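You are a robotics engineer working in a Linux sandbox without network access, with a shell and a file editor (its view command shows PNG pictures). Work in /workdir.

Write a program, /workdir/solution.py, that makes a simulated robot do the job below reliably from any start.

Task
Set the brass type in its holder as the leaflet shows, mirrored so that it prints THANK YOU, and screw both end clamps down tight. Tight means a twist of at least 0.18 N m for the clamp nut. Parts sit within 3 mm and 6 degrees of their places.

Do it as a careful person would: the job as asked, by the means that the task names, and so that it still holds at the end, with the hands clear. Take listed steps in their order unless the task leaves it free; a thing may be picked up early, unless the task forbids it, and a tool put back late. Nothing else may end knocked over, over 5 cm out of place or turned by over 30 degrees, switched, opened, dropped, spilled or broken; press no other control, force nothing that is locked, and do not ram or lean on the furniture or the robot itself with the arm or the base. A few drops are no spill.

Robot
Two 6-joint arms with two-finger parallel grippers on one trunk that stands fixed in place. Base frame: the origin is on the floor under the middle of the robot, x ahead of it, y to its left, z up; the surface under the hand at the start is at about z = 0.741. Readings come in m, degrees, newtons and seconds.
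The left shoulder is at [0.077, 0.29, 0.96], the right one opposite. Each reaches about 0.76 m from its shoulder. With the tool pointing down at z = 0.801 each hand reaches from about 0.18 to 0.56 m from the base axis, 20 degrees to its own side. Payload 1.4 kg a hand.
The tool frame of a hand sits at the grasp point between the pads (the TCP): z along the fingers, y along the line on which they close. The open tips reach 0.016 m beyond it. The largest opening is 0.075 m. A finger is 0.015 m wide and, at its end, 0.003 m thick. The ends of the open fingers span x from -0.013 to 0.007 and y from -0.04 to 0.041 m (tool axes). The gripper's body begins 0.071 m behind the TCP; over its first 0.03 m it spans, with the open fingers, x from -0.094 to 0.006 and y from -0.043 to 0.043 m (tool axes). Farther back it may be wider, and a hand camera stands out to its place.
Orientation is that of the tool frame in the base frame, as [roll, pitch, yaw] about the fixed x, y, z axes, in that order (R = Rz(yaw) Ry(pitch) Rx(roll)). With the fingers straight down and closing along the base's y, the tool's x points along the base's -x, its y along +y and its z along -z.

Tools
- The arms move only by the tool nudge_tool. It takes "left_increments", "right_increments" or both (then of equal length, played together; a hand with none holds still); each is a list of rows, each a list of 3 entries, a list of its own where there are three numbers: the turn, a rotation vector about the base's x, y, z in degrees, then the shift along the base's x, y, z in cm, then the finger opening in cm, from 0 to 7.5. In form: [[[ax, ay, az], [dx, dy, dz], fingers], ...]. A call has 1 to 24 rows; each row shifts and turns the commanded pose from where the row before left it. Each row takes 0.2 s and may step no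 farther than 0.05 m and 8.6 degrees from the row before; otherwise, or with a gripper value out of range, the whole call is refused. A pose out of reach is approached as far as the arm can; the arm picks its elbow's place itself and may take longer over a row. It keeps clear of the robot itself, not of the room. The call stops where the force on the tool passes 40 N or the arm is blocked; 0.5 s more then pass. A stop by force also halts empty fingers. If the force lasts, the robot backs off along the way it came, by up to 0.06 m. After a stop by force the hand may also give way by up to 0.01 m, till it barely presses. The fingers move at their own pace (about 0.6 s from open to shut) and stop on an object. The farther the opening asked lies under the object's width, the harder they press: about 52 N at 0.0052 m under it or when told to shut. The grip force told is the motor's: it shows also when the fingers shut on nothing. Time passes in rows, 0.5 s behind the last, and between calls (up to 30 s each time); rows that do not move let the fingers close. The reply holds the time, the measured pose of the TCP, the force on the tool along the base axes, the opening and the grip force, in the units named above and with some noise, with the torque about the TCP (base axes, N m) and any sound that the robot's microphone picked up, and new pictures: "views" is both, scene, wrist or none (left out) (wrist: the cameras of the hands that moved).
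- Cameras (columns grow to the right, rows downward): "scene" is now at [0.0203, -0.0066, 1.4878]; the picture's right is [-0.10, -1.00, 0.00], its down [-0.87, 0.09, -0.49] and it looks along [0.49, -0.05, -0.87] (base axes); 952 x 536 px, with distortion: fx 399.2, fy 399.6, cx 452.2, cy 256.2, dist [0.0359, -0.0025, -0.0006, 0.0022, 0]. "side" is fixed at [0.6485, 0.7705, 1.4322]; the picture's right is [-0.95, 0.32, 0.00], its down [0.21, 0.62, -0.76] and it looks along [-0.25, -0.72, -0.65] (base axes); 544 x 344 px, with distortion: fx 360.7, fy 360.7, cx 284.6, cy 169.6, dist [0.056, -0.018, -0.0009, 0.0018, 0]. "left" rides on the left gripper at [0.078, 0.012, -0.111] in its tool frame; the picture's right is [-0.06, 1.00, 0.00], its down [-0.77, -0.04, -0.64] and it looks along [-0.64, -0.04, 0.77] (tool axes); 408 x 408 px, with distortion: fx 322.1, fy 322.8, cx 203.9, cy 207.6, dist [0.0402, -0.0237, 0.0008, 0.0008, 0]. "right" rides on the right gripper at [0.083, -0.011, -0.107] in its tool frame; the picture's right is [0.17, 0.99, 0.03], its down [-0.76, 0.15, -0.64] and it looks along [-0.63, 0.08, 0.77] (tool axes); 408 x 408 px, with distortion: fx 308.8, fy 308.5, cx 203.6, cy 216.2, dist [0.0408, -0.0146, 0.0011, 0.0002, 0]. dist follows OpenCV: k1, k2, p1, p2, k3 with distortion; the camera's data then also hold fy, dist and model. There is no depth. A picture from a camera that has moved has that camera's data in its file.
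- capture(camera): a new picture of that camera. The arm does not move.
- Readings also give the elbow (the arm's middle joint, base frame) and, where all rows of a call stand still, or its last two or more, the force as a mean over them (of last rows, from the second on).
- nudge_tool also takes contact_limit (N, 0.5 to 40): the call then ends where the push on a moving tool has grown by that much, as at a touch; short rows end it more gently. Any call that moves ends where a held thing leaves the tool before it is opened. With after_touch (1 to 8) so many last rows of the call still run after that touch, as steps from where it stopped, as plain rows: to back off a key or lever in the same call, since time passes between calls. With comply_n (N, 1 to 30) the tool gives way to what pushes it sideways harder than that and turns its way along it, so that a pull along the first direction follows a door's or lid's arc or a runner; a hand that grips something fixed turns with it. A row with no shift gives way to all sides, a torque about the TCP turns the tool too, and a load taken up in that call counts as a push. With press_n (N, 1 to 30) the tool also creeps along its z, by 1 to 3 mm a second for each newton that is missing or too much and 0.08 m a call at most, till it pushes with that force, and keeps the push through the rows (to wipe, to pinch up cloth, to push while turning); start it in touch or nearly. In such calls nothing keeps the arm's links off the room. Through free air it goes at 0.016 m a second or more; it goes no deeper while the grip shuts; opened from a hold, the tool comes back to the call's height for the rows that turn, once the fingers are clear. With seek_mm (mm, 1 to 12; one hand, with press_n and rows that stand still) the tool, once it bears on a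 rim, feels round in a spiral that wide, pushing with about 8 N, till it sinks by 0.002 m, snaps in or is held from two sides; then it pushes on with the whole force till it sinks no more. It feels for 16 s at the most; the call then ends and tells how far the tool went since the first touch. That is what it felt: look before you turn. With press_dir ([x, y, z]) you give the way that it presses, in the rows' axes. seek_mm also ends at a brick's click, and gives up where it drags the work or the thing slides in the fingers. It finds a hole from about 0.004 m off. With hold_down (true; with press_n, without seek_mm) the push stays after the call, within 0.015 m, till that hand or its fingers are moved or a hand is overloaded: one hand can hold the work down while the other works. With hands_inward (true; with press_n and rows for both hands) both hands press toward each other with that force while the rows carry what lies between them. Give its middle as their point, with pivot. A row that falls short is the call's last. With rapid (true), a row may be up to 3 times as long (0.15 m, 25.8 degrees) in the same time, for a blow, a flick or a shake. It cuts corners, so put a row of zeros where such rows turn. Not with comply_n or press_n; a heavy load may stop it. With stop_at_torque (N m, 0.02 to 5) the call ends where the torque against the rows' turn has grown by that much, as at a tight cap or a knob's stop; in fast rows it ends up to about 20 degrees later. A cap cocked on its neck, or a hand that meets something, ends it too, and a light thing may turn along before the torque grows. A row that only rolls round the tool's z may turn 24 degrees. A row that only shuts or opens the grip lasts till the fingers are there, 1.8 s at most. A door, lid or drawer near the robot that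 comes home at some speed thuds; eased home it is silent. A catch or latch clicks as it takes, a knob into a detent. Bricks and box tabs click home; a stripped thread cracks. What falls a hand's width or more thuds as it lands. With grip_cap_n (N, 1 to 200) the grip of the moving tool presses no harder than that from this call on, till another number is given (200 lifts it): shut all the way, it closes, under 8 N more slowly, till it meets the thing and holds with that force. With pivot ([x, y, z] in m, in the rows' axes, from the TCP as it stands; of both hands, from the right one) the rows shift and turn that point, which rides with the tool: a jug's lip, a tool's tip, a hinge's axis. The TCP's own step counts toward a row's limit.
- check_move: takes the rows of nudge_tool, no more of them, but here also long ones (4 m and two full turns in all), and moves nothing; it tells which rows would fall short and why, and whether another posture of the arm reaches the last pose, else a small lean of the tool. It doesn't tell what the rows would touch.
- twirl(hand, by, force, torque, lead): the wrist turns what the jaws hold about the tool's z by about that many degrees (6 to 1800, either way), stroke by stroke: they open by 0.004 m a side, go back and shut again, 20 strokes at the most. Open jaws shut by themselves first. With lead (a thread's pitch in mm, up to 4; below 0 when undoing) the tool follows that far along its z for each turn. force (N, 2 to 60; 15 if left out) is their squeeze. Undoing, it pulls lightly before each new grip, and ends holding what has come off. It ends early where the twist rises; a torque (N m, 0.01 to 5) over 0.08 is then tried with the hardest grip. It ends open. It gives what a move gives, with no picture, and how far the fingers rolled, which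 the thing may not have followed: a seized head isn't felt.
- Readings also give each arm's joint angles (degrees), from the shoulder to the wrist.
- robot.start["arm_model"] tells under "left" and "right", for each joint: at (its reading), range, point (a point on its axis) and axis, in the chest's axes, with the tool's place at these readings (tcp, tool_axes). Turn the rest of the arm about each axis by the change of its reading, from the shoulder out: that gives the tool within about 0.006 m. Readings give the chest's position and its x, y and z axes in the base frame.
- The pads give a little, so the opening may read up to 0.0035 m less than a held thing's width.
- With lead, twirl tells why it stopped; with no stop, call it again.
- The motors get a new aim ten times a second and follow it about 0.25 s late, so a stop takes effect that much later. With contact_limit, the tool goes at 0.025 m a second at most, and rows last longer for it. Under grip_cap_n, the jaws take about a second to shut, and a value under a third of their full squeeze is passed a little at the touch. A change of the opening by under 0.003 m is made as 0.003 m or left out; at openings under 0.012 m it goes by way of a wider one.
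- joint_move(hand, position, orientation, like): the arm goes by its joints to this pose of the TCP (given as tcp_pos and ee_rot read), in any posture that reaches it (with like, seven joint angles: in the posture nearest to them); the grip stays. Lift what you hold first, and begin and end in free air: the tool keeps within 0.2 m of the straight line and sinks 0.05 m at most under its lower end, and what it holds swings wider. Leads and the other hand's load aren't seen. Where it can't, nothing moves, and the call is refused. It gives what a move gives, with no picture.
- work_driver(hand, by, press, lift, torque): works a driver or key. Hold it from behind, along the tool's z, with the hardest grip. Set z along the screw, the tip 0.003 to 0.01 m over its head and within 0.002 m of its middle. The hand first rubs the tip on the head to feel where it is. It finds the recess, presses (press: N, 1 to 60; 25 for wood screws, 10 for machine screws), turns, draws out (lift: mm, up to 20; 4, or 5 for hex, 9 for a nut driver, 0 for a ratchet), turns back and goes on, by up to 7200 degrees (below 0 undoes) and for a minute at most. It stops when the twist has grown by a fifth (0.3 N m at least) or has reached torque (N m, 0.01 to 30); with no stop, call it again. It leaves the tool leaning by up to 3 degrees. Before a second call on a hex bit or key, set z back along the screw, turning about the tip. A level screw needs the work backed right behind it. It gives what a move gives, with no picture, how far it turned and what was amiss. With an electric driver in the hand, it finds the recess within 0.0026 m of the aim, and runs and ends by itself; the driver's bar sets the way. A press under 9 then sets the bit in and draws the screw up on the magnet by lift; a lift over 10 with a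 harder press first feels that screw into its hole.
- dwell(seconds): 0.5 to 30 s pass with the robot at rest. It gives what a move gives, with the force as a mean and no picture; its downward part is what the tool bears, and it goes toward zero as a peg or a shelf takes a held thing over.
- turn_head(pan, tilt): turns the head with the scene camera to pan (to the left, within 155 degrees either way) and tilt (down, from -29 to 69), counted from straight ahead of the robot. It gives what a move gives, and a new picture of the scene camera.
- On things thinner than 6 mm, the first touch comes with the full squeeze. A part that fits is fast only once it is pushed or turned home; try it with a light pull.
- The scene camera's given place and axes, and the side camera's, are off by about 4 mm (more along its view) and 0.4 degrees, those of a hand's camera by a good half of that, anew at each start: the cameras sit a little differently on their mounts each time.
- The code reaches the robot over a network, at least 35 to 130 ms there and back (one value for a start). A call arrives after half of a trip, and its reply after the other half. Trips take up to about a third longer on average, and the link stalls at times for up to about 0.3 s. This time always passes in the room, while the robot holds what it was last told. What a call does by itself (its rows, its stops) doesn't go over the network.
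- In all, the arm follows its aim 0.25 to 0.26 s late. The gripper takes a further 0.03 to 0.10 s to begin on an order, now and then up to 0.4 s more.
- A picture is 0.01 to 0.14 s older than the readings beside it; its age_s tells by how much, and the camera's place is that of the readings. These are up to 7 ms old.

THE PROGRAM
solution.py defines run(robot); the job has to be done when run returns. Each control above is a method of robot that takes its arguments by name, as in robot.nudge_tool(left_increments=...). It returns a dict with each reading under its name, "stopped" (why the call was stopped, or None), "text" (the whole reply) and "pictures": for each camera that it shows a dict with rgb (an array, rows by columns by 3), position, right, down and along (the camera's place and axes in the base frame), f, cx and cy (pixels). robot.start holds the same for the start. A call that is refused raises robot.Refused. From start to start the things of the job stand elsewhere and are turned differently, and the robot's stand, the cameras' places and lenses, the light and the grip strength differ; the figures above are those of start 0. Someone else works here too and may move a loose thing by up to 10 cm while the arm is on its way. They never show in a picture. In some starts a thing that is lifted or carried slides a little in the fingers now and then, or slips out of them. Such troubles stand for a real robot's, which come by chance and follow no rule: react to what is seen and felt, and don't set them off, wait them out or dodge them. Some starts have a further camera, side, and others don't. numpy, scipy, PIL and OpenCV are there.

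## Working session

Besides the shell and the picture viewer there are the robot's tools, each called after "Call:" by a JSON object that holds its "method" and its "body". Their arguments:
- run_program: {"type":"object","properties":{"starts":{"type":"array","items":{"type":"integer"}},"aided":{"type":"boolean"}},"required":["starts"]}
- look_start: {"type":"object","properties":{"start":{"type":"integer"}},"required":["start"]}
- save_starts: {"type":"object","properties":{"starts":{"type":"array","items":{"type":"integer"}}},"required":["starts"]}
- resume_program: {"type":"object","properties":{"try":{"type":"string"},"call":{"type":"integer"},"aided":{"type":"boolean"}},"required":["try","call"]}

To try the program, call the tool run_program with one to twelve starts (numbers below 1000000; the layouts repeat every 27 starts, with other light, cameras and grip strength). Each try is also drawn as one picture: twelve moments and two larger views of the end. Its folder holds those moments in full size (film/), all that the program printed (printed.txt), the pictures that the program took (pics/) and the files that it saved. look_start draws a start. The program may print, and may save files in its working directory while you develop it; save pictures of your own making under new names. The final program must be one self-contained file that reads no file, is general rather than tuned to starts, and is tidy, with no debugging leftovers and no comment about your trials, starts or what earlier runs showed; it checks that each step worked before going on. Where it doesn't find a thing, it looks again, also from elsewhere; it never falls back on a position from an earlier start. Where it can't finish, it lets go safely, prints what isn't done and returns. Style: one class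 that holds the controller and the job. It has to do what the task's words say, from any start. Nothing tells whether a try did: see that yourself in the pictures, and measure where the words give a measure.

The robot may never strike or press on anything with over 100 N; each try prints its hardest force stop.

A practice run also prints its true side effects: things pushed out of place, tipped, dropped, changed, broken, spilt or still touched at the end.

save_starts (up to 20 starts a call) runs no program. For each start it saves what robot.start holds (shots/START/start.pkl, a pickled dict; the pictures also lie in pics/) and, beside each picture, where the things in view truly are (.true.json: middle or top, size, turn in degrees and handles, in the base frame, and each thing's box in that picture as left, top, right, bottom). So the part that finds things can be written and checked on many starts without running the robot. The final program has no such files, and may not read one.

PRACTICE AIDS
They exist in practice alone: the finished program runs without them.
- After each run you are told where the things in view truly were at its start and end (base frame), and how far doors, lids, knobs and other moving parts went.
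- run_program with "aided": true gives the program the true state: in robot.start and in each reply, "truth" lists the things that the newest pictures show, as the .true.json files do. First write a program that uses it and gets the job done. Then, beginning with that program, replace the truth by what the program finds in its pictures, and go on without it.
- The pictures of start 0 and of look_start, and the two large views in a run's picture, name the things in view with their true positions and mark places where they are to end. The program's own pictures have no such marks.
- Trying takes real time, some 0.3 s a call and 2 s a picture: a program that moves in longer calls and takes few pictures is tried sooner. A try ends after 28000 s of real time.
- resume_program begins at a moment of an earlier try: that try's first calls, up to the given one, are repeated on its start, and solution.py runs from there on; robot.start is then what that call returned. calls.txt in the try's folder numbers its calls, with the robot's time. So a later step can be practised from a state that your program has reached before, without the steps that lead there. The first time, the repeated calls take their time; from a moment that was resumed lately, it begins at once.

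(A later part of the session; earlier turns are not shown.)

```bash
cd /workdir; cat src/64_look* src/66_plan*
```

```text
    # ------------------------------------------------------------ looking

    def look(self, arm):
        """A new picture of the hand's camera; while the fingers are empty they tell where the camera sits."""
        view = make_view(self.call("capture", camera=arm.hand)["pictures"][arm.hand])
        if arm.mount is None:
            arm.mount = inverse(view.pose) @ arm.reading
        if arm.held is None and np.trace(arm.mount_spread[:3, :3]) > (0.2 * MM) ** 2:
            fit = fit_shape(view, finger_shape(arm.width), arm.mount, arm.mount_spread)
            self.say("    mount", round(fit.share, 2), between(arm.mount, fit.pose) * U6)
            if fit.share > 0.6:
                arm.mount = fit.pose
                arm.mount_spread = np.linalg.inv(np.linalg.inv(arm.mount_spread) + blunted(fit, 0.2 * MM, 0.5 * DEG))
        view.blockers = hand_solids(arm.mount, arm.width)
        view.slots, view.camera = arm.slots, lambda mean: self.tool(arm, mean) @ inverse(arm.mount)
        return view

    def look_with_head(self, pan, tilt):
        for arm in self.arms:
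            self.park(arm)
        view = make_view(self.call("turn_head", pan=pan, tilt=tilt)["pictures"]["scene"])
        view.slots, view.camera = self.head_slots, lambda mean: view.pose @ screw(mean[self.head_slots])
        return view

    def sight(self, view, slots, place):
        """How a thing's pose in the camera's frame follows from the unknowns, and which of them matter."""
        return lambda mean: inverse(view.camera(mean)) @ place(mean), np.r_[view.slots, self.bench_slot, slots]

    def screens(self, view, but=None):
        """The solids of the parts, in the camera's frame."""
        places = [(part, self.place_of(part)) for part in self.lying() if part.name]
        places += [(arm.held, self.tool(arm) @ arm.grip) for arm in self.arms if arm.held]
        local = inverse(view.camera(self.belief.mean))
        return [(local @ place, SHAPES[part.name].solids[0]) for part, place in places if part is not but]

    def see_holder(self, view):
        predict, slots = self.sight(view, self.holder_slots, self.holder)
        (guess, spread), screens = foresee(self.belief, predict, slots), self.screens(view)
        if in_sight(view, apply(guess, HOLDER.edges[:, :3]), screens).sum() < 40:
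            return False
        fit = fit_holder(view, guess, spread, screens)
        self.note("holder", fit, guess, view)
        return fit.share > 0.6 and assimilate(self.belief, predict, slots, fit.pose, blunted(fit, 0.15 * MM, 0.15 * DEG))

    def accept(self, view, part, fit):
        predict, slots = self.sight(view, part.slots, lambda mean: self.place_of(part, mean))
        turn = np.array([2, 2, 1e4 if part.name == "nut" else 0.5]) * DEG
        return fit.share > 0.6 and assimilate(self.belief, predict, slots, fit.pose, blunted(fit, 0.2 * MM, turn, 0.008))

    def shows(self, view, part):
        """Whether the part should show near and whole in the picture."""
        guess = inverse(view.camera(self.belief.mean)) @ self.place_of(part)
        top = apply(guess, SHAPES[part.name or "nut"].box[1::2])
        return guess[2, 3] < 0.26 and in_sight(view, top, self.screens(view, part), border=10).sum() >= 3

    def track(self, view, part):
        """Refines the place of a part that should be just where it was."""
        guess, spread = foresee(self.belief, *self.sight(view, part.slots, lambda mean: self.place_of(part, mean)))
        screens = self.screens(view, part)
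        screens += [(inverse(view.camera(self.belief.mean)) @ self.holder(), planes) for planes in HOLDER.solids[1:]]
        fit = fit_shape(view, SHAPES[part.name], guess, spread + ROUGH / 4, screens)
        self.note("track " + part.name, fit, guess, view)
        return self.accept(view, part, fit)

    def recognise(self, view, part, names, radius):
        """Looks for one of the named parts near this one's place, and takes its name and pose from the picture."""
        camera = view.camera(self.belief.mean)
        middle = inverse(camera) @ pose(self.middle_of(part))
        found = suggestions(view, middle, radius, names)
        fits = [(fit_shape(view, SHAPES[name], guess, ROUGH), score, name) for score, name, guess in found]
        self.say("   recognise", self.place_of(part)[:2, 3] * 1e3, [(n, round(s, 2), round(f.share, 2)) for f, s, n in fits])
        fits = [entry for entry in fits if entry[0].share > 0.62]
        if not fits:
            return False
        fit, _, name = max(fits, key=lambda entry: entry[0].share / 2 + entry[1])
        place = camera @ fit.pose
        if any(other.name and other is not part and np.linalg.norm((self.place_of(other) - place)[:3, 3]) < 10 * MM
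               for other in self.lying()):
            return False
        part.name = name
        reset_unknowns(self.belief, part.slots, [*place[:2, 3], yaw_of(place)], [20 * MM, 20 * MM, 10 * DEG])
        self.note("recognise " + name, fit, fit.pose, view)
        return self.accept(view, part, fit)

    def see_grip(self, arm, view):
        """Checks how the held part sits in the fingers; only a clear change from its last look counts as a slide."""
        axes, outline = np.kron(np.eye(2), arm.grip[:3, :3]), SHAPES[arm.held.name]
        fit = fit_shape(view, outline, arm.look, axes.T @ np.diag(GRIP_SIGMA ** 2) @ axes)
        self.note("grip", fit, arm.look, view)
        before, now = (project(view, apply(place, outline.box[1::2])) for place in (arm.look, fit.pose))
        if fit.share > 0.6 and np.linalg.norm(now - before, axis=1).mean() > 1:
            self.say("   SLID", between(arm.look, fit.pose) * U6)
            arm.grip, arm.look = arm.grip @ inverse(arm.look) @ fit.pose, fit.pose
        return fit.share > 0.6

    def learn_grip(self, arm, part):
        """Sees how a part that still stands on its ground sits in the closed fingers."""
        place, outline = self.place_of(part), SHAPES[part.name]
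        arm.held, arm.grip = part, squeezed(part.name, inverse(self.tool(arm)) @ place)
        axes, view = np.kron(np.eye(2), arm.grip[:3, :3]), self.look(arm)
        fit = fit_shape(view, outline, arm.mount @ arm.grip, 4 * axes.T @ np.diag(GRIP_SIGMA ** 2) @ axes)
        self.note("grip", fit, arm.mount @ arm.grip, view)
        arm.look, top = fit.pose, outline.box[1, 2] * EZ
        arm.grip = shifted(arm.grip, apply(inverse(arm.mount) @ fit.pose, top) - apply(arm.grip, top))
        self.ground(arm, place[2, 3])
        return fit.share > 0.6

    def ground(self, arm, height):
        """Moves the held part's estimate along the line of sight, where pictures tell little, to a known height."""
        place = self.tool(arm) @ arm.grip
        sight = apply(place, SHAPES[arm.held.name].box[1, 2] * EZ) - (self.tool(arm) @ inverse(arm.mount))[:3, 3]
        sight[2] = min(sight[2], -0.7 * np.linalg.norm(sight[:2]))
        arm.grip = inverse(self.tool(arm)) @ shifted(place, sight / sight[2] * (height - place[2, 3]))

    def vantages(self, arm, point):
        """Poses from which the hand's camera sees a point of the bench well, the best first."""
        bearing, reach = polar_of(arm.chain, pose(point))[:2]
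        for heading in np.array([0, 45, -45]) * DEG:
            for back, lean in itertools.product((0, 0.03, 0.06, 0.1), np.array([0, 15, 28, 40]) * DEG):
                tool = polar_pose(arm.chain, bearing, max(reach, 0.24) - back, self.bench() + TRAVEL_HEIGHT, heading, lean)
                joints = self.joints_for(arm, tool)
                if freedom(arm.chain, joints) > 6 * DEG and self.headroom(arm, tool, joints) > 25 * MM:
                    yield tool
                    break

    def inspect(self, part, names, looks=3):
        """Brings the nearer hand's camera over the part, from several sides if need be, till it is recognised."""
        point = self.place_of(part)[:3, 3]
        arm = self.arms[int(point[1] < 0)]
        self.use(arm)
        for tool in itertools.islice(self.vantages(arm, point), looks):
            self.travel(arm, tool, 50 * MM)
            view = self.look(arm)
            self.see_holder(view)
            if self.recognise(view, part, names, 16 * MM):
                return True
        return False

    def chart(self, view):
        """Charts the cards from a picture of the head and gives the places of things that are not yet known."""
        camera = view.camera(self.belief.mean)
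        bench, eye = bench_map(view, camera, self.bench() + PLATE_THICKNESS), camera[:3, 3]
        bodies = [apply(self.holder(), corners((-length, length), (-width, width), (-PLATE_THICKNESS, top)))
                  for _, _, length, width, _, top in PLANS["holder"][:2]]
        covered = np.max([silhouette(bench, eye, body) for body in bodies], 0)
        for part in self.lying():
            cells = silhouette(bench, eye, apply(self.place_of(part), SHAPES[part.name or "nut"].box))
            self.say("    fit odd", part.name, bench.odd[cells > 0].mean())
            if bench.odd[cells > 0].mean() < 0.15:
                self.forget(part)
            else:
                covered |= cells
        big, tall = tall_things(bench, covered)
        if self.room is None:
            self.room = MAP_STEP * cv2.distanceTransform(1 - tall * (bench.points[..., 0] > 0.56), cv2.DIST_L2, 5)
        self.note_chart(bench, covered, big, tall)
        return loose_things(bench, covered, big)

    def find_holder(self):
        for direction in HEAD_DIRECTIONS:
            view = self.look_with_head(*direction)
            guess = guess_holder(bench_map(view, view.pose, self.bench() + PLATE_THICKNESS))
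            if guess is not None:
                reset_unknowns(self.belief, self.holder_slots, [*guess[:2, 3], yaw_of(guess)], [8 * MM, 8 * MM, 3 * DEG])
                if self.see_holder(view):
                    self.chart(view)
                    return
        raise Setback("the holder was not found")

    def calibrate(self, arm):
        """Learns where the arm truly is by looking at the holder from several sides."""
        self.use(arm)
        self.look(arm)
        seen = 0
        for along, height, heading in ((0.06, 0.15, 0), (0.1, 0.12, 60), (0, 0.1, -50), (0.08, 0.09, -70), (0.1, 0.13, 20)):
            bearing, reach = polar_of(arm.chain, self.holder() @ pose(-arm.side * along * EX))[:2]
            lean = np.interp(reach, (0.42, 0.52), (0, 22 * DEG))
            self.travel(arm, polar_pose(arm.chain, bearing, min(reach, 0.5), self.bench() + height, arm.side * heading * DEG, lean), 50 * MM)
            seen += self.see_holder(self.look(arm))
            if seen == 3:
                return
        raise Setback(f"the {arm.hand} hand's camera did not find the holder")

    def missing(self):
        names = [part.name for part in self.parts]
        return [name for name in dict.fromkeys(STOCK) if names.count(name) < STOCK.count(name)]

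    def survey(self):
        """Finds the parts that are missing: the head shows where something lies, and a hand's camera what it is."""
        self.parts = [part for part in self.parts if part.name]
        for radius, direction in itertools.product((0.47, 0.8), HEAD_DIRECTIONS):
            places = [place for place in self.chart(self.look_with_head(*direction))
                      if np.linalg.norm(place - self.holder()[:3, 3]) < radius]
            strangers = [Record(name=None, level=0.0, slots=add_unknowns(self.belief, [*place[:2], 0], [8 * MM, 8 * MM, 1]))
                         for place in sorted(places, key=lambda place: (place[1] > 0, abs(place[1])))]
            self.parts += strangers
            for part in strangers:
                known = [ground_plan(other.name, self.place_of(other)) for other in self.lying() if other.name]
                if not self.missing() or any(gap_to(plan, self.middle_of(part)[None]) < 4 * MM for plan in known):
                    self.forget(part)
                else:
                    self.inspect(part, set(STOCK))
            if not self.missing() and not any(part.name for part in strangers):
                return

    def forget(self, part):
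        self.parts = [other for other in self.parts if other is not part]

    # ------------------------------------------------------------ planning

    def effort(self, arm, tool, lean):
        """How awkward a pose of the tool is for the arm; endless if it cannot get there and up again."""
        joints = self.joints_for(arm, tool)
        spare = freedom(arm.chain, joints)
        if spare < 3 * DEG or freedom(arm.chain, self.joints_for(arm, self.raised(tool))) < 2 * DEG \
                or self.headroom(arm, tool, joints) < 6 * MM:
            return np.inf
        return (((lean - 15 * DEG) / (15 * DEG)) ** 2 + (max(60 * DEG - joints[2], 0) / (14 * DEG)) ** 2
                + (max(10 * DEG - spare, 0) / (4 * DEG)) ** 2)

    def elbowroom(self, tool, hand, plan):
        """The distance from the points of a hand to the things of a ground plan; none if they near the bench."""
        points, floor = apply(tool, hand), self.bench()
        height = points[:, 2].min() - floor
        return min(gap_to(plan, points[points[:, 2] < floor + 50 * MM]), height + 3 * MM) if height > 2 * MM else 0.0

    def efforts(self, part, place, headings, offsets, margin):
        """The effort of each grasp of a part in this place, by arm, heading, lean and offset."""
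        table, plan = np.full((len(self.arms), len(HEADINGS), len(LEANS), len(offsets)), np.inf), self.obstacles(part)
        plan = plan[np.linalg.norm(plan[:, :2] - place[:2, 3], axis=1) < 0.22 + plan[:, 2]]
        for (a, arm), h, (l, lean) in itertools.product(enumerate(self.arms), np.flatnonzero(headings), enumerate(LEANS)):
            hand = hand_skin(arm.mount, span(part.name, HEADINGS[h]), opening_for(part.name, HEADINGS[h]))
            for o, offset in enumerate(offsets):
                tool = place @ grasp_pose(part.name, HEADINGS[h], lean, offset)
                effort = self.effort(arm, tool, lean) if o == 0 or lean > 45 * DEG else effort
                room = self.elbowroom(tool, hand, plan) if effort < np.inf else 0.0
                if room > margin:
                    table[a, h, l, o] = effort + abs(offset) / (8 * MM) + 1.5 * np.exp((margin - room) / (1.5 * MM))
        return table

    def stages(self, part):
        """Free spots of the bench where a part can be put down to be taken anew."""
        plan, spots = self.obstacles(part), corners(np.arange(0.28, 0.5, 0.02), np.arange(-0.4, 0.41, 0.02), (self.bench(),))
        spots = spots[[gap_to(plan, spot[None]) > (58 if part.name == "clamp" else 42) * MM for spot in spots]]
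        return [spots[np.linalg.norm(spots[:, :2] - stage, axis=1).argmin()] for stage in STAGES] if len(spots) else []

    def plan(self, part, goal, at_once=True):
        """The part's next move: to the goal or, if no grasp suits both places, to a spot from which one does."""
        skew = np.abs([heading - squared(part.name, heading) for heading in HEADINGS])
        square = np.round([squared(part.name, heading) / HEADINGS[1] for heading in HEADINGS]).astype(int)
        narrow = np.array([span(part.name, heading) < 0.055 for heading in HEADINGS])
        across = (np.abs(np.sin(HEADINGS)) < 0.01) | (part.name == "nut")
        offsets = OFFSETS[:1] if part.name == "nut" else OFFSETS
        taking = 0.4 * self.efforts(part, self.place_of(part), narrow & (skew < 31 * DEG), offsets, 2.5 * MM)
        taking += (skew[:, None, None] / (12 * DEG)) ** 2
        setting = self.efforts(part, goal, across, offsets, 1.2 * MM)
        sweeps = clockwise_room(setting)
        if part.name == "nut":
            setting += (150 * DEG / (sweeps + DEG)) ** 2
        alike = range(0, 24, 1 if part.name == "nut" else 12 if part.name in REVERSIBLE else 24)

        def option(table, place, turn, onward, final):
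            total = taking + table[:, (square + turn) % 24]
            a, h, l, o = np.unravel_index(total.argmin(), total.shape)
            return Record(effort=total.min() + onward, arm=self.arms[a], heading=HEADINGS[h], lean=LEANS[l],
                          offset=OFFSETS[o], place=place @ upright(0, HEADINGS[turn]), turn=HEADINGS[turn], final=final,
                          sweep=sweeps[a, (square[h] + turn) % 24, l, o])

        options = [option(setting, goal, turn, 0, True) for turn in alike if at_once]
        if min((choice.effort for choice in options), default=np.inf) > setting.min() + 2.5:
            for spot in self.stages(part):
                table = 0.4 * self.efforts(part, pose(spot), narrow | True, OFFSETS[:1], 5 * MM)
                for turn in range(24):
                    onward = min((np.roll(table, twin - turn, 1) + setting).min() for twin in alike)
                    options.append(option(table, pose(spot), turn, 2.5 + min(onward, 50), False))
        best = min(options, key=lambda choice: choice.effort, default=None)
        return best if best and best.effort < np.inf else None

    def plan_sweep(self, part):
        """A push with the shut fingers' flank, which reaches farther than a grasp, that brings a part nearer."""
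        middle, plan, options = self.middle_of(part), self.obstacles(part), []
        body = apply(self.place_of(part), SHAPES[part.name].box)
        for arm, side, angle, bank in itertools.product(self.arms, (-1, 1), np.arange(40, 121, 10) * DEG, SWEEP_BANKS):
            heading = polar_of(arm.chain, pose(middle))[0] - side * angle
            touch, hand = sweep_pose(body, heading, side * bank), hand_skin(arm.mount, 0)
            way = touch[:3, 0]
            for length in np.arange(-10, 81, 10) * MM:
                tool = shifted(touch, length * way)
                if self.effort(arm, tool, bank) == np.inf or self.elbowroom(tool, hand, plan) < 5 * MM \
                        or length > 0 and gap_to(plan, body + length * way) < 15 * MM:
                    break
                options.append(Record(gain=self.remoteness(middle) - self.remoteness(middle + length * way), arm=arm,
                                      start=shifted(touch, -10 * MM * way), end=tool, shift=length * way))
        return max((option for option in options if option.gain > 12 * MM), key=lambda option: option.gain, default=None)

    def plan_strokes(self, step):
        """The grasp of a nut on its stud from which it can be turned farthest in one stroke."""
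        efforts = self.efforts(step.part, self.seat(step), HEADINGS >= 0, OFFSETS[:1], 1.5 * MM)
        sweeps = clockwise_room(np.where(efforts < 25, efforts, np.inf))
        if not sweeps.any():
            raise Setback("there is no room to turn the nut")
        a, h, l, o = np.unravel_index((sweeps - 0.3 * np.abs(LEANS - 15 * DEG)[:, None]).argmax(), sweeps.shape)
        return Record(arm=self.arms[a], heading=HEADINGS[h], lean=LEANS[l], sweep=sweeps[a, h, l, o])
```

```bash
cd /workdir; cat src/68_job* src/90_run*
```

```text
    # ------------------------------------------------------------ handling a part

    def confirm(self, arm, part):
        if not self.track(self.look(arm), part):
            self.forget(part)
            raise Setback(f"the {part.name} is not where it was")

    def pick(self, part, move):
        """Comes down on the part by steps, with a look at each, grips it and lifts it."""
        arm, grasp = move.arm, grasp_pose(part.name, move.heading, move.lean, move.offset)
        self.say("MOVE", part.name, move.arm.hand, move.heading / DEG, move.lean / DEG, move.offset * 1e3, move.final, move.effort)
        self.use(arm)
        self.travel(arm, shifted(self.place_of(part) @ grasp, 30 * MM * EZ), opening_for(part.name, move.heading))
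        self.confirm(arm, part)
        self.glide(arm, shifted(self.place_of(part) @ grasp, 7 * MM * EZ), 0.2)
        self.track(self.look(arm), part)
        self.lower(arm, self.place_of(part) @ grasp)
        self.say("  grasp error", between(self.place_of(part) @ grasp, self.tool(arm)) * U6)
        self.set_fingers(arm, 0)
        self.say("  width", arm.width * 1e3, span(part.name, squared(part.name, move.heading)) * 1e3)
        if not -3 * MM < arm.width - span(part.name, squared(part.name, move.heading)) < 1 * MM:
            raise Setback(f"the {part.name} was not gripped")
        self.learn_grip(arm, part)
        self.say("  moved by closing", self.offset(arm, self.place_of(part)) * U6)
        self.glide(arm, self.raised(self.tool(arm)))

    def carried(self, arm, place):
        """The tool's pose that puts the held part in this place."""
        return place @ inverse(arm.grip)

    def offset(self, arm, place):
        """How far the held part is from this place, in the place's axes."""
        return between(place, self.tool(arm) @ arm.grip)

    def steer(self, arm, place):
        self.lower(arm, self.carried(arm, place), arm.grip[:3, 3])

    def touch_down(self, arm, place):
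        """Lowers the held part on to the place till something bears it; gives its offset from there."""
        self.steer(arm, shifted(place, -7 * MM * EZ))
        self.say("  touched down", self.offset(arm, place) * U6)
        return self.offset(arm, place)

    def ease(self, arm):
        """Takes the strain off the joints, so that the hand does not spring away when it opens."""
        self.drive(arm, [arm.joints + (arm.command - arm.joints).clip(*arm.lag[::-1])])

    def open_up(self, arm):
        self.ease(arm)
        arm.held = None
        self.set_fingers(arm, arm.width + 12 * MM)

    def let_go(self, arm, level):
        """Leaves the held part standing on this level above the bench; True if it is then seen there."""
        part, place = arm.held, self.tool(arm) @ arm.grip
        part.level = level
        reset_unknowns(self.belief, part.slots, [*place[:2, 3], yaw_of(place)], [1.5 * MM, 1.5 * MM, 3 * DEG])
        self.open_up(arm)
        self.glide(arm, shifted(self.tool(arm), 30 * MM * EZ), 0.2)
        view = self.look(arm)
        self.see_holder(view)
        if self.track(view, part) or self.inspect(part, {part.name}):
            return True
        self.forget(part)
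        return False

    def check_approach(self, arm):
        view = self.look(arm)
        self.see_grip(arm, view)
        self.see_holder(view)

    def put_down(self, arm, place):
        self.travel(arm, self.carried(arm, shifted(place, 25 * MM * EZ)))
        self.check_approach(arm)
        self.glide(arm, self.carried(arm, shifted(place, 2 * MM * EZ)), 0.15)
        self.touch_down(arm, place)
        self.let_go(arm, 0.0)

    def sweep(self, part, move):
        """Pushes a part along the bench and sees where it has got to."""
        arm, planned = move.arm, self.middle_of(part)
        self.say("SWEEP", part.name, arm.hand, polar_of(arm.chain, move.start) * [1 / DEG, 1e3, 1e3, 1 / DEG, 1 / DEG, 1 / DEG], move.shift * 1e3, move.gain * 1e3)
        self.use(arm)
        self.travel(arm, shifted(move.start, 30 * MM * EZ), 0)
        self.confirm(arm, part)
        self.glide(arm, shifted(move.start, self.middle_of(part) - planned + 5 * MM * EZ), 0.2)
        self.track(self.look(arm), part)
        start, end = (shifted(tool, self.middle_of(part) - planned) for tool in (move.start, move.end))
        self.lower(arm, start)
        self.glide(arm, end, 0.12)
        self.say("  swept", mismatch(end, self.tool(arm)) * U6)
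        self.glide(arm, shifted(end, -8 * MM * unit(move.shift)), 0.12)
        self.belief.mean[part.slots[:2]] += move.shift[:2]
        if not self.inspect(part, {part.name}):
            self.forget(part)

    def seat(self, step, back=0.0, height=0.0, turn=0.0):
        """A step's seat, or a place to its left and above it."""
        return self.holder() @ shifted(step.seat, (-back, 0, height)) @ upright(0, turn)

    def come_over(self, arm, step, turn):
        """Brings the held part from well above its seat past its neighbour's top and down to the rim."""
        above, near = (self.seat(step, step.way_in, height - step.seat[2, 3], turn) for height in (46 * MM, 30 * MM))
        self.travel(arm, self.carried(arm, above))
        self.check_approach(arm)
        self.glide(arm, self.carried(arm, near), 0.15)
        self.check_approach(arm)
        self.say("  over", self.offset(arm, self.seat(step, turn=turn)) * U6)
        for height in (25 * MM, 19.5 * MM) if step.way_in else ():
            self.steer(arm, self.seat(step, step.way_in, height, turn))
        self.steer(arm, self.seat(step, step.way_in / 4, step.rim + 1.5 * MM, turn))

    def insert(self, step, move):
        """Sets the held type or clamp down in its seat, and tries anew whenever it lands on a rim or beside its place."""
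        arm, part, inside = move.arm, move.arm.held, False
        for attempt in range(10):
            if inside:
                self.follow(arm, [self.carried(arm, self.seat(step, -step.snug, height, move.turn)) for height in (7 * MM, 5 * MM)], 0.1)
            else:
                self.come_over(arm, step, move.turn)
            inside = self.touch_down(arm, self.seat(step, -step.snug, 0, move.turn))[2] < 3 * MM
            if not inside:
                continue
            self.ease(arm)
            self.check_approach(arm)
            self.say("  eased", self.offset(arm, self.seat(step)) * U6)
            self.ground(arm, self.seat(step)[2, 3])
            self.say("  grounded", self.offset(arm, self.seat(step)) * U6)
            if abs(self.offset(arm, self.seat(step, -step.snug))[0]) < (1.2 + 0.15 * attempt) * MM:
                if self.let_go(arm, PLATE_THICKNESS + BEVEL) and self.sits(step, part):
                    step.part = part
                return
        raise Setback(f"the {step.name} did not go into its seat")

    def sits(self, step, part):
        error = between(self.seat(step), self.place_of(part))
        self.say("SITS", part.name, error * U6)
        turn = 0 if part.name == "nut" else wrap(error[5], np.pi if part.name in REVERSIBLE else 2 * np.pi)
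        return np.linalg.norm(error[:3]) < 2.5 * MM and abs(turn) < 5 * DEG

    # ------------------------------------------------------------ the nuts

    def stroke(self, arm, step, tool, sweep):
        """Turns the gripped nut clockwise from this pose of the tool; True once it is tight."""
        def along(angle):
            return shifted(turned(tool, -angle * EZ, self.seat(step)[:3, 3]), -angle * THREAD_LEAD * EZ)

        def progress():
            return sweep / 2 - mismatch(along(sweep / 2), self.tool(arm))[5]

        for _ in range(10):
            angles = np.linspace(progress(), sweep, 30)[1:]
            if angles[0] > sweep - 5 * DEG or self.follow(arm, [along(a) for a in angles], 0.8, stop_at_torque=SNUG_TORQUE):
                break
            twists = []
            for angle in np.arange(progress(), sweep, 3 * DEG)[1:]:
                self.drive(arm, [self.joints_for(arm, along(angle))] * 2)
                twists.append(arm.torque[2])
                self.say("   twist", (step.turned + angle) / DEG, (angle - progress()) / DEG, arm.torque * 100, arm.force)
                if any(len(twists) >= count and min(twists[-count:]) > least for count, least in TIGHT):
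                    self.say("TIGHT", (step.turned + progress()) / DEG, np.array(twists) * 100)
                    return True
                if len(twists) > 1 and max(twists[-2:]) < 0.14:
                    break
        step.turned += progress()
        self.say("  stroke", step.turned / DEG, mismatch(along(sweep), self.tool(arm)) * U6, arm.torque[2], arm.width * 1e3)
        return False

    def start_nut(self, step, move):
        """Sets the held nut on its stud and turns it till a light pull shows that the thread has taken it."""
        arm, nut = move.arm, move.arm.held
        for _ in range(8):
            self.come_over(arm, step, move.turn)
            if np.linalg.norm(self.touch_down(arm, self.seat(step, 0, step.rim, move.turn))[:2]) > 1.5 * MM:
                continue
            step.turned = 0.0
            self.stroke(arm, step, self.carried(arm, self.seat(step, 0, step.rim - 3 * MM, move.turn)), move.sweep)
            before = self.tool(arm)
            self.glide(arm, shifted(before, 9 * MM * EZ), 0.1)
            self.say("  pulled", mismatch(before, self.tool(arm)) * U6, arm.force)
            if self.tool(arm)[2, 3] < before[2, 3] + 4 * MM:
                step.part, nut.level = nut, PLATE_THICKNESS + step.seat[2, 3]
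                reset_unknowns(self.belief, nut.slots, [*self.seat(step)[:2, 3], 0], [1 * MM, 1 * MM, 1])
                self.open_up(arm)
                return
        raise Setback("the thread did not take the nut")

    def tighten(self, step):
        """Screws the started nut down, stroke by stroke."""
        move = self.plan_strokes(step)
        arm, grasp = move.arm, grasp_pose("nut", move.heading, move.lean, 0)
        self.say("STROKES", arm.hand, move.heading / DEG, move.lean / DEG, move.sweep / DEG)

        def grasping(turn=0.0):
            return self.seat(step, 0, max(THREAD_LENGTH - step.turned * THREAD_LEAD, 0) + 0.5 * MM, turn) @ grasp

        self.use(arm)
        self.travel(arm, shifted(grasping(), 15 * MM * EZ), opening_for("nut", 0))
        self.see_holder(self.look(arm))
        self.glide(arm, grasping(), 0.15)
        for count in range(int(1.5 * THREAD_LENGTH / THREAD_LEAD / move.sweep)):
            self.say("  regrip", mismatch(grasping(), self.tool(arm)) * U6)
            self.set_fingers(arm, 0)
            if not -3 * MM < arm.width - 2 * NUT_RADIUS < 1 * MM:
                raise Setback("the nut was not gripped")
            tight = self.stroke(arm, step, grasping(), move.sweep)
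            self.open_up(arm)
            if tight:
                return
            if count % 3 == 1:
                self.see_holder(self.look(arm))
            self.follow(arm, [grasping(turn) for turn in np.linspace(-move.sweep, 0, 30)[1:]])
        raise Setback("the nut did not get tight")

    # ------------------------------------------------------------ the job

    def loose(self):
        return [part for part in self.lying() if part.name and all(part is not step.part for step in self.steps)]

    def free_hands(self):
        """Puts down what a hand still holds and opens its fingers."""
        for arm in self.arms:
            if arm.held and arm.width > 8 * MM:
                place = self.tool(arm) @ arm.grip
                spot = min(self.stages(arm.held), key=lambda spot: np.linalg.norm(spot - place[:3, 3]))
                self.put_down(arm, upright(spot, yaw_of(place)))
            elif arm.opening == 0:
                self.forget(arm.held)
                self.open_up(arm)

    def set_aside(self, part):
        """Moves a part to a free spot near the robot; False if it cannot be gripped where it is."""
        move = self.plan(part, self.seat([step for step in self.steps if step.name == part.name][-1]), at_once=False)
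        if move:
            self.pick(part, move)
            self.put_down(move.arm, move.place)
        return bool(move)

    def get_at(self, part):
        """Pushes a part that cannot be gripped nearer, or else takes its nearest neighbour away."""
        middle = self.middle_of(part)
        move = self.plan_sweep(part) if self.remoteness(middle) > FAR else None
        others = {np.linalg.norm(self.middle_of(other) - middle): other for other in self.loose()}
        if move:
            self.sweep(part, move)
        elif not any(self.set_aside(others[distance]) for distance in sorted(others) if 0 < distance < 0.2):
            self.forget(part)
            raise Setback(f"there is no way to grip the {part.name}")

    def gather(self):
        """Brings one of the far parts nearer; True if none is left."""
        if self.missing():
            self.survey()
        part = min((part for part in self.loose() if self.remoteness(self.middle_of(part)) > FAR),
                   key=lambda part: self.remoteness(self.middle_of(part)), default=None)
        if part and not self.set_aside(part):
            self.get_at(part)
        return part is None

    def advance(self, step):
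        """Makes the next move of a step; True once the step is done."""
        if step.part is None:
            if all(part.name != step.name for part in self.loose()):
                self.survey()
            moves = [(part, self.plan(part, self.seat(step))) for part in self.loose() if part.name == step.name]
            if not moves:
                raise Setback(f"the {step.name} was not found")
            part, move = min(moves, key=lambda pair: pair[1].effort if pair[1] else np.inf)
            if move is None:
                return self.get_at(part)
            self.pick(part, move)
            if not move.final:
                return self.put_down(move.arm, move.place)
            (self.start_nut if step.name == "nut" else self.insert)(step, move)
        if step.part and step.name == "nut":
            self.tighten(step)
        return step.part is not None

    def persist(self, action, *arguments):
        """Repeats an action, beginning anew after each setback, till it tells that it is done."""
        for _ in range(12):
            self.checkpoint(action.__name__ + " " + " ".join(step.name for step in arguments))
            try:
                self.free_hands()
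                if action(*arguments):
                    return True
            except (Setback, self.robot.Refused) as setback:
                self.say("SETBACK", setback)
                print(f"Setback: {setback}")
        return False

    def prepare(self):
        if self.room is None:
            self.find_holder()
        for arm in self.arms:
            self.calibrate(arm)
        return True

    def stand_back(self):
        for arm in self.arms:
            self.park(arm)
        return True

    def work(self):
        if self.persist(self.prepare):
            self.persist(self.gather)
            for step in self.steps:
                step.done = step.done or self.persist(self.advance, step)
                if not step.done:
                    break
        self.persist(self.stand_back)
        undone = [step.name for step in self.steps if not step.done]
        print("Not done: " + ", ".join(undone) if undone else "The type is set and both clamps are tight.")


def run(robot):
    Typesetter(robot).work()
```

```bash
cd /workdir; cat src/10_* src/20_* src/25_*
```

```text
"""Sets the brass type of THANK YOU in its holder and screws both end clamps down.

Lengths are in metres and angles in radians; a pose is a 4 x 4 matrix. The holder's frame has
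x along the row to the right, y away from the red stripe and z up from the top of the plate.
A part's frame stands on its foot and is parallel to the holder's once the part is in place.
"""
import itertools
from types import SimpleNamespace as Record

import cv2
import numpy as np
from scipy.ndimage import gaussian_filter1d
from scipy.spatial import ConvexHull
from scipy.spatial.transform import Rotation

MM = 0.001
DEG = np.pi / 180
EX, EY, EZ = np.eye(3)


# ---------------------------------------------------------------- geometry

def rotation(vector):
    return cv2.Rodrigues(np.asarray(vector, float))[0]


def rotation_vector(matrix):
    skew = (matrix - matrix.T)[[2, 0, 1], [1, 2, 0]] / 2
    if np.trace(matrix) < -0.9:
        return Rotation.from_matrix(matrix).as_rotvec()
    return skew / np.sinc(np.arctan2(np.linalg.norm(skew), (np.trace(matrix) - 1) / 2) / np.pi)


def pose(position=(0, 0, 0), axes=np.eye(3)):
    result = np.eye(4)
    result[:3, :3] = axes
    result[:3, 3] = position
    return result


def upright(position, yaw):
    return pose(position, rotation(yaw * EZ))


def inverse(frame):
    return pose(-frame[:3, 3] @ frame[:3, :3], frame[:3, :3].T)


def apply(frame, points):
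    return np.asarray(points) @ frame[:3, :3].T + frame[:3, 3]


def screw(vector):
    """The pose for three shifts followed by a rotation vector."""
    return pose(vector[:3], rotation(vector[3:]))


def between(first, second):
    """The shift and turn that lead from the first pose to the second, in the first one's axes."""
    step = inverse(first) @ second
    return np.r_[step[:3, 3], rotation_vector(step[:3, :3])]


def shifted(frame, shift):
    return pose(frame[:3, 3] + shift, frame[:3, :3])


def turned(frame, vector, pivot):
    turn = rotation(vector)
    return pose(pivot + turn @ (frame[:3, 3] - pivot), turn @ frame[:3, :3])


def wrap(angle, period=2 * np.pi):
    return (angle + period / 2) % period - period / 2


def yaw_of(frame):
    return np.arctan2(frame[1, 0] - frame[0, 1], frame[0, 0] + frame[1, 1])


def tilt_of(frame):
    return np.arccos(np.clip(frame[2, 2], -1, 1))


def unit(vectors):
    return vectors / np.maximum(np.linalg.norm(vectors, axis=-1, keepdims=True), 1e-12)


def tool_axes(heading, lean, bank=0.0):
    """Fingers down with the camera looking along heading, then swung to the left by bank and forward by lean."""
    return rotation(heading * EZ) @ rotation(bank * EX) @ rotation(-lean * EY) @ np.diag([-1.0, 1.0, -1.0])


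def corners(xs, ys, zs):
    return np.array(list(itertools.product(xs, ys, zs)), float)


def solid(points):
    """The bounding planes of the convex hull of the points."""
    return np.unique(ConvexHull(points).equations.round(9), axis=0)


def clearance(points, planes):
    return (points @ planes[:, :3].T + planes[:, 3]).max(-1)


def hidden(eye, points, planes, margin):
    """Whether the lines from the eye to the points pass through a solid grown by the margin."""
    start = planes[:, :3] @ eye + planes[:, 3] - margin
    end = points @ planes[:, :3].T + planes[:, 3] - margin
    cross = start / np.where(np.abs(start - end) < 1e-12, 1e-12, start - end)
    enter = np.where(start > 0, np.where(end > 0, 2, cross), 0).max(-1)
    leave = np.where((start <= 0) & (end > 0), cross, 1).min(-1)
    return enter < leave


def arc(x, y, radius, first=0, last=345, count=24):
    angles = np.linspace(first, last, count) * DEG
    return [(x + radius * np.cos(a), y + radius * np.sin(a)) for a in angles]


def rectangle(left, right, near, far):
    return [(left, near), (right, near), (right, far), (left, far)]


# ---------------------------------------------------------------- the parts, the holder and the hand

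ROW = ("T", "H", "A", "N", "K", "heart", "Y", "O", "U")
TYPE_WIDTH = {name: width * MM for name, width in zip(ROW, (15.5, 17.0, 18.2, 17.6, 16.5, 21.0, 17.6, 18.9, 17.1))}
TYPE_DEPTH, TYPE_BODY, TYPE_HEIGHT = 21.0 * MM, 21.1 * MM, 22.6 * MM
REVERSIBLE = ("H", "N", "O")
# Outlines of the mirrored faces in mm, with the raised metal to the left of the line.
GLYPHS = {
    "T": [[(6.6, 8.2), (-6.6, 8.2), (-6.6, 4.4), (-1.9, 4.4), (-1.9, -8.2), (1.9, -8.2), (1.9, 4.4), (6.6, 4.4)]],
    "H": [[(-7.2, -8.2), (-3.4, -8.2), (-3.4, -1.9), (3.4, -1.9), (3.4, -8.2), (7.2, -8.2), (7.2, 8.2),
           (3.4, 8.2), (3.4, 1.9), (-3.4, 1.9), (-3.4, 8.2), (-7.2, 8.2)]],
    "A": [[(1.9, 8.2), (-1.9, 8.2), (-7.8, -8.2), (-3.9, -8.2), (-2.6, -4.4), (2.6, -4.4), (3.9, -8.2), (7.8, -8.2)],
          [(0, 2.9), (1.5, -1.3), (-1.5, -1.3)]],
    "N": [[(-7.3, -8.2), (-3.5, -8.2), (3.5, 2.2), (3.5, -8.2), (7.3, -8.2), (7.3, 8.2), (3.5, 8.2),
           (-3.5, -2.2), (-3.5, 8.2), (-7.3, 8.2)]],
    "K": [[(2.8, 8.2), (2.8, 1.8), (-2.4, 8.2), (-7, 8.2), (-1.3, 1.2), (-7, -8.2), (-2.7, -8.2), (1.6, -0.9),
           (2.8, -2.2), (2.8, -8.2), (6.6, -8.2), (6.6, 8.2)]],
    "heart": [[(0, -8.2)] + arc(4.5, 3.1, 4.7, -42, 163, 9) + arc(-4.5, 3.1, 4.7, 17, 222, 9)[1:]],
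    "Y": [[(-1.9, -1.5), (-1.9, -8.2), (1.9, -8.2), (1.9, -1.5), (7.7, 8.2), (3.4, 8.2), (0, 2.2), (-3.4, 8.2),
           (-7.7, 8.2)]],
    "O": [arc(0, 0, 8.2), arc(0, 0, 4.3)[::-1]],
    "U": [[(-3.5, 8.2), (-7.3, 8.2)] + arc(0, -0.9, 7.3, 180, 360, 10) + [(7.3, 8.2), (3.5, 8.2)]
          + arc(0, -0.9, 3.5, 360, 180, 7)],
}
CLAMP_NOSE, CLAMP_TAIL, CLAMP_WIDTH, CLAMP_HEIGHT, CLAMP_HOLE = 37.7 * MM, 12.9 * MM, 20.7 * MM, 10.8 * MM, 3.6 * MM
CLAMP_MIDDLE = (CLAMP_TAIL - CLAMP_NOSE) / 2
NUT_RADIUS, NUT_HEIGHT, NUT_HOLE = 12.7 * MM, 12 * MM, 3.0 * MM
PLATE_END, PLATE_SIDE, PLATE_THICKNESS = 144.2 * MM, 31.35 * MM, 10.8 * MM
RAIL_END, RAIL_INSIDE, RAIL_OUTSIDE, RAIL_HEIGHT = 93.2 * MM, 11.7 * MM, 15.9 * MM, 8.8 * MM
STRIPE_END, STRIPE_INSIDE, STRIPE_HEIGHT = 29.9 * MM, 23.9 * MM, 1.2 * MM
TAB_END, TAB_SIDE, TAB_HEIGHT = 166.8 * MM, 12.0 * MM, 3.6 * MM
# The plate's rim is bevelled, so the parts stand this far above the edges that show.
BEVEL = 1.2 * MM
STUD_PLACE, STUD_RADIUS, STUD_HEIGHT = 119.65 * MM, 3 * MM, 18.2 * MM

# One finger in the tool's frame, y counted from its gripping face: the outline that the hand camera sees.
FINGER_OUTLINE = MM * np.array([[-43.8, 1.4, -28.8], [-6.9, -0.1, 14.4], [5.7, 0.3, 15.8], [5.8, 2.9, 14.0],
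                                [5.9, 7.4, -12.2], [6.05, 26.25, -57.6]])
FINGER_PIECES = [MM * np.vstack(rings) for rings in (
    (corners((-7, 6), (0, 3), (16,)), corners((-30, 6), (0, 7.6), (-12,))),
    (corners((-30, 6), (0, 7.6), (-12,)), corners((-70, 6), (0, 27), (-58, -90))))]
PALM = MM * corners((-90, 7), (-80, 80), (-120, -62))
FINGER_SOLIDS = [[solid(piece * [1, side, 1]) for piece in FINGER_PIECES] for side in (-1, 1)]
PALM_SOLID = solid(PALM)
TIP = 16 * MM

# On leaving a face across its edge, the colour changes in any way, turns greener, darkens or brightens.
PLAIN, TINT, PALE, DARK = range(4)
EDGE_COLOUR = np.array([[0, 0, 0], [0, 0, 0], [-0.65, -0.62, -0.44], [0.58, 0.58, 0.58]])


def line_samples(start, end, spacing, look=PLAIN, weight=1.0, skip=0.5 * MM):
    """Rows of point, direction, look and weight along an edge."""
    start, end = np.asarray(start, float), np.asarray(end, float)
    length = np.linalg.norm(end - start)
    count = max(1, round((length - 2 * skip) / spacing))
    along = skip + (np.arange(count)[:, None] + 0.5) / count * (length - 2 * skip)
    direction = (end - start) / length
    return np.c_[start + along * direction, np.tile(np.r_[direction, look, weight], (count, 1))]


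def ring_samples(outline, height, spacing, look=PLAIN, weight=1.0):
    ring = np.c_[outline, np.full(len(outline), height)]
    return np.vstack([line_samples(a, b, spacing, look, weight) for a, b in zip(ring, np.roll(ring, -1, 0))])


def block(outline, low, high, spacing, top=(PLAIN, 1.0), sides=1.0, foot=1.0):
    """The edges and the solid of an upright prism."""
    edges = [ring_samples(outline, high, spacing, *top), ring_samples(outline, low, spacing, PLAIN, foot)]
    edges += [line_samples((*c, low), (*c, high), spacing, PLAIN, sides) for c in outline]
    edges = np.vstack(edges)
    return edges[edges[:, 7] > 0], solid([(*c, z) for c in outline for z in (low, high)])


def shape(blocks, extra, box):
    return Record(edges=np.vstack([edges for edges, _ in blocks] + extra), solids=[s for _, s in blocks], box=box)


def type_shape(name):
    half, deep = TYPE_WIDTH[name] / 2, TYPE_DEPTH / 2
    body = block(rectangle(-half, half, -deep, deep), 0, TYPE_BODY, 2.5 * MM, top=(PLAIN, 0.5), foot=0.7)
    face = [ring_samples(MM * np.array(ring), TYPE_HEIGHT, 2 * MM, PALE) for ring in GLYPHS[name]]
    return shape([body], face, corners((-half, half), (-deep, deep), (0, TYPE_HEIGHT)))


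def clamp_shape():
    """The clamp's frame stands under its hole; its nose points along -x."""
    outline = rectangle(-CLAMP_NOSE, CLAMP_TAIL, -CLAMP_WIDTH / 2, CLAMP_WIDTH / 2)
    hole = ring_samples(arc(0, 0, CLAMP_HOLE, 0, 330, 12), CLAMP_HEIGHT, 3 * MM, DARK)
    return shape([block(outline, 0, CLAMP_HEIGHT, 2.5 * MM)], [hole],
                 corners((-CLAMP_NOSE, CLAMP_TAIL), (-CLAMP_WIDTH / 2, CLAMP_WIDTH / 2), (0, CLAMP_HEIGHT)))


def nut_shape():
    hole = ring_samples(arc(0, 0, NUT_HOLE, 0, 330, 12), NUT_HEIGHT, 3 * MM, DARK)
    body = block(arc(0, 0, NUT_RADIUS, 0, 350, 36), 0, NUT_HEIGHT, 3 * MM, sides=0, foot=0)
    return shape([body], [hole], corners((-NUT_RADIUS, NUT_RADIUS), (-NUT_RADIUS, NUT_RADIUS), (0, NUT_HEIGHT)))


def holder_shape():
    """The plate's sides mirror the green bench, so its top stands out by its tint all round."""
    spacing, floor = 4 * MM, -PLATE_THICKNESS
    plate = rectangle(-PLATE_END, PLATE_END, -PLATE_SIDE, PLATE_SIDE)
    blocks = [block(plate, floor, 0, spacing, top=(TINT, 1.0), sides=0, foot=0)]
    for side in (-1, 1):
        rail = rectangle(-RAIL_END, RAIL_END, *sorted((side * RAIL_INSIDE, side * RAIL_OUTSIDE)))
        tab = rectangle(*sorted((side * (PLATE_END - 5 * MM), side * TAB_END)), -TAB_SIDE, TAB_SIDE)
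        blocks += [block(rail, 0, RAIL_HEIGHT, 9 * MM, top=(PLAIN, 0.4), sides=0, foot=0),
                   block(tab, floor, floor + TAB_HEIGHT, spacing, top=(PLAIN, 0.6), sides=0, foot=0)]
    stripe = ring_samples(rectangle(-STRIPE_END, STRIPE_END, -PLATE_SIDE, -STRIPE_INSIDE), STRIPE_HEIGHT, 2 * MM, TINT)
    return shape(blocks, [stripe[stripe[:, 1] > MM - PLATE_SIDE]], None)


def finger_shape(opening):
    edges = []
    for side in (-1, 1):
        chain = (FINGER_OUTLINE + opening / 2 * EY) * [1, side, 1]
        chain[0] += 0.25 * (chain[1] - chain[0])
        chain[-1] += 0.2 * (chain[-2] - chain[-1])
        edges += [line_samples(a, b, 3 * MM) for a, b in zip(chain, chain[1:])]
    return Record(edges=np.vstack(edges), solids=[])


def hand_solids(tool, opening):
    """The fingers and the palm as pairs of pose and solid."""
    return [(tool, PALM_SOLID)] + [(tool @ pose(side * opening / 2 * EY), piece)
                                   for side, pieces in zip((-1, 1), FINGER_SOLIDS) for piece in pieces]


SHAPES = {**{name: type_shape(name) for name in ROW}, "clamp": clamp_shape(), "nut": nut_shape()}
HOLDER = holder_shape()
PLATE = Record(edges=HOLDER.edges[HOLDER.edges[:, 6] == TINT], solids=HOLDER.solids)


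# ---------------------------------------------------------------- grasps and the room that they need

HEADINGS = np.arange(24) * 15 * DEG
LEANS = np.array([5, 15, 22, 29, 36, 42, 47, 51, 55]) * DEG
SWEEP_BANKS = np.array([55, 50, 45]) * DEG
OFFSETS = np.array([0, -2, 2, -4, 4, -5.5, 5.5, -7]) * MM
# Ground plans as rows of middle x and y, half length and width, rounding and height.
PLANS = {**{name: [(0, 0, TYPE_WIDTH[name] / 2, TYPE_DEPTH / 2, 0, TYPE_HEIGHT)] for name in ROW},
         "clamp": [(CLAMP_MIDDLE, 0, CLAMP_TAIL - CLAMP_MIDDLE, CLAMP_WIDTH / 2, 0, CLAMP_HEIGHT)],
         "nut": [(0, 0, 0, 0, NUT_RADIUS, NUT_HEIGHT)],
         None: [(0, 0, 0, 0, 14 * MM, TYPE_HEIGHT)],
         "holder": [(0, 0, PLATE_END, PLATE_SIDE, 0, 0), (0, 0, TAB_END, TAB_SIDE, 0, -2 * MM),
                    *((0, side * (RAIL_INSIDE + RAIL_OUTSIDE) / 2, RAIL_END, (RAIL_OUTSIDE - RAIL_INSIDE) / 2, 0, RAIL_HEIGHT)
                      for side in (-1, 1)),
                    *((side * STUD_PLACE, 0, 0, 0, STUD_RADIUS, STUD_HEIGHT) for side in (-1, 1))]}


def spaced(start, end, spacing):
    return np.linspace(start, end, 2 + int(np.abs(end - start).max() / spacing))


def skin(points, spacing):
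    """Points all over the sides of a body that tapers from its first four corners to its last four."""
    rings = spaced(points[[0, 1, 3, 2]], points[[4, 5, 7, 6]], spacing)
    return np.vstack([spaced(a, b, spacing)[1:] for ring in rings for a, b in zip(ring, np.roll(ring, 1, 0))])


FINGER_SKIN = np.vstack([skin(FINGER_PIECES[0], 3.5 * MM), skin(FINGER_PIECES[1][[0, 1, 2, 3, 4, 6, 8, 10]], 12 * MM)])
PALM_SKIN = skin(MM * corners((-96, 7), (-48, 48), (-56, -100)), 25 * MM)
CAMERA_SKIN = skin(MM * corners((-20, 20), (-13, 13), (-20, 0)), 7 * MM)
WRIST_SKIN = skin(MM * corners((-145, 0), (-35, 35), (-135, -260)), 40 * MM)


def hand_skin(mount, *openings):
    fingers = [(FINGER_SKIN + opening / 2 * EY) * [1, side, 1] for opening in openings for side in (-1, 1)]
    return np.vstack([*fingers, PALM_SKIN, apply(inverse(mount), CAMERA_SKIN)])


def ground_plan(name, place):
    """A thing's ground plan in the base frame, with its yaw added to each row."""
    plan = np.array(PLANS[name])
    plan[:, [0, 1, 5]] = apply(place, plan[:, [0, 1, 5]])
    return np.c_[plan, np.full(len(plan), yaw_of(place))]


def gap_to(plan, points):
    """The least distance from the points to the things of a ground plan."""
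    offsets = (points[:, None, :2] - plan[:, :2]) @ [1, 1j] * np.exp(-1j * plan[:, 6])
    outside = np.abs([offsets.real, offsets.imag]) - plan[:, 2:4].T[:, None]
    aside = np.hypot(*outside.clip(0)) + outside.max(0).clip(None, 0) - plan[:, 4]
    return np.maximum(aside, points[:, 2:] - plan[:, 5]).min(initial=1)


def squared(name, heading):
    """The nearest heading at which the fingers lie flat on the part."""
    return heading if name == "nut" else heading - wrap(heading, 90 * DEG)


def span(name, heading):
    """How wide a part is between fingers of this heading."""
    return 2 * NUT_RADIUS if name == "nut" else np.ptp(SHAPES[name].box @ rotation(heading * EZ)[:, 1])


def grasp_pose(name, heading, lean, offset):
    """The tool's pose in the part's frame, with the fingertips moved forward from its middle by the offset."""
    axes, middle = tool_axes(heading, lean), 0
    if name == "clamp":
        middle = CLAMP_MIDDLE if abs(np.sin(heading)) > 0.7 else -3 * MM
    lowest = np.array([min(lean / (45 * DEG), 1) * 6 * MM, 0, TIP])
    height = (RAIL_HEIGHT + 2.3 * MM if name in ROW else 2.8 * MM) + (6 * MM - lowest[0]) * np.sin(lean)
    return pose(middle * EX + rotation(heading * EZ) @ [offset, 0, height] - axes @ lowest, axes)


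def sweep_pose(body, heading, bank):
    """The tool's pose with the flank on the camera's side against a part, and the tips a little past its middle."""
    axes, middle = tool_axes(heading, 0, bank), body[::2].mean(0)
    past = 0.55 * np.ptp(body[:, 2]) * unit(axes[:, 2] * [1, 1, 0])
    behind = (((body - middle) @ axes[:, 0]).min() - 6 * MM) * axes[:, 0]
    return pose(middle + past + behind + 5.5 * MM * EZ - TIP * axes[:, 2], axes)


def squeezed(name, grip):
    """A part's pose in the tool's frame once the closing fingers have squared and centred it."""
    middle = apply(grip, SHAPES[name].box.mean(0))
    across = grip[1, :3] * [1, 1, 0]
    across = unit(across if name == "nut" else across * (np.abs(across) == np.abs(across).max()))
    normal = grip[:3, :3] @ across
    turn = unit(np.cross(normal, EY)) * np.arccos(np.clip(normal[1], -1, 1))
    return shifted(turned(grip, turn, middle), -middle[1] * EY)


def opening_for(name, heading):
    return span(name, heading) + 13 * MM


def clockwise_room(efforts):
    """For each grasp in a table of efforts, how far its heading can turn clockwise through possible grasps."""
    runs = np.cumprod([np.roll(efforts < np.inf, count, 1) for count in range(14)], 0)
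    return runs[1:].sum(0) * HEADINGS[1]
```

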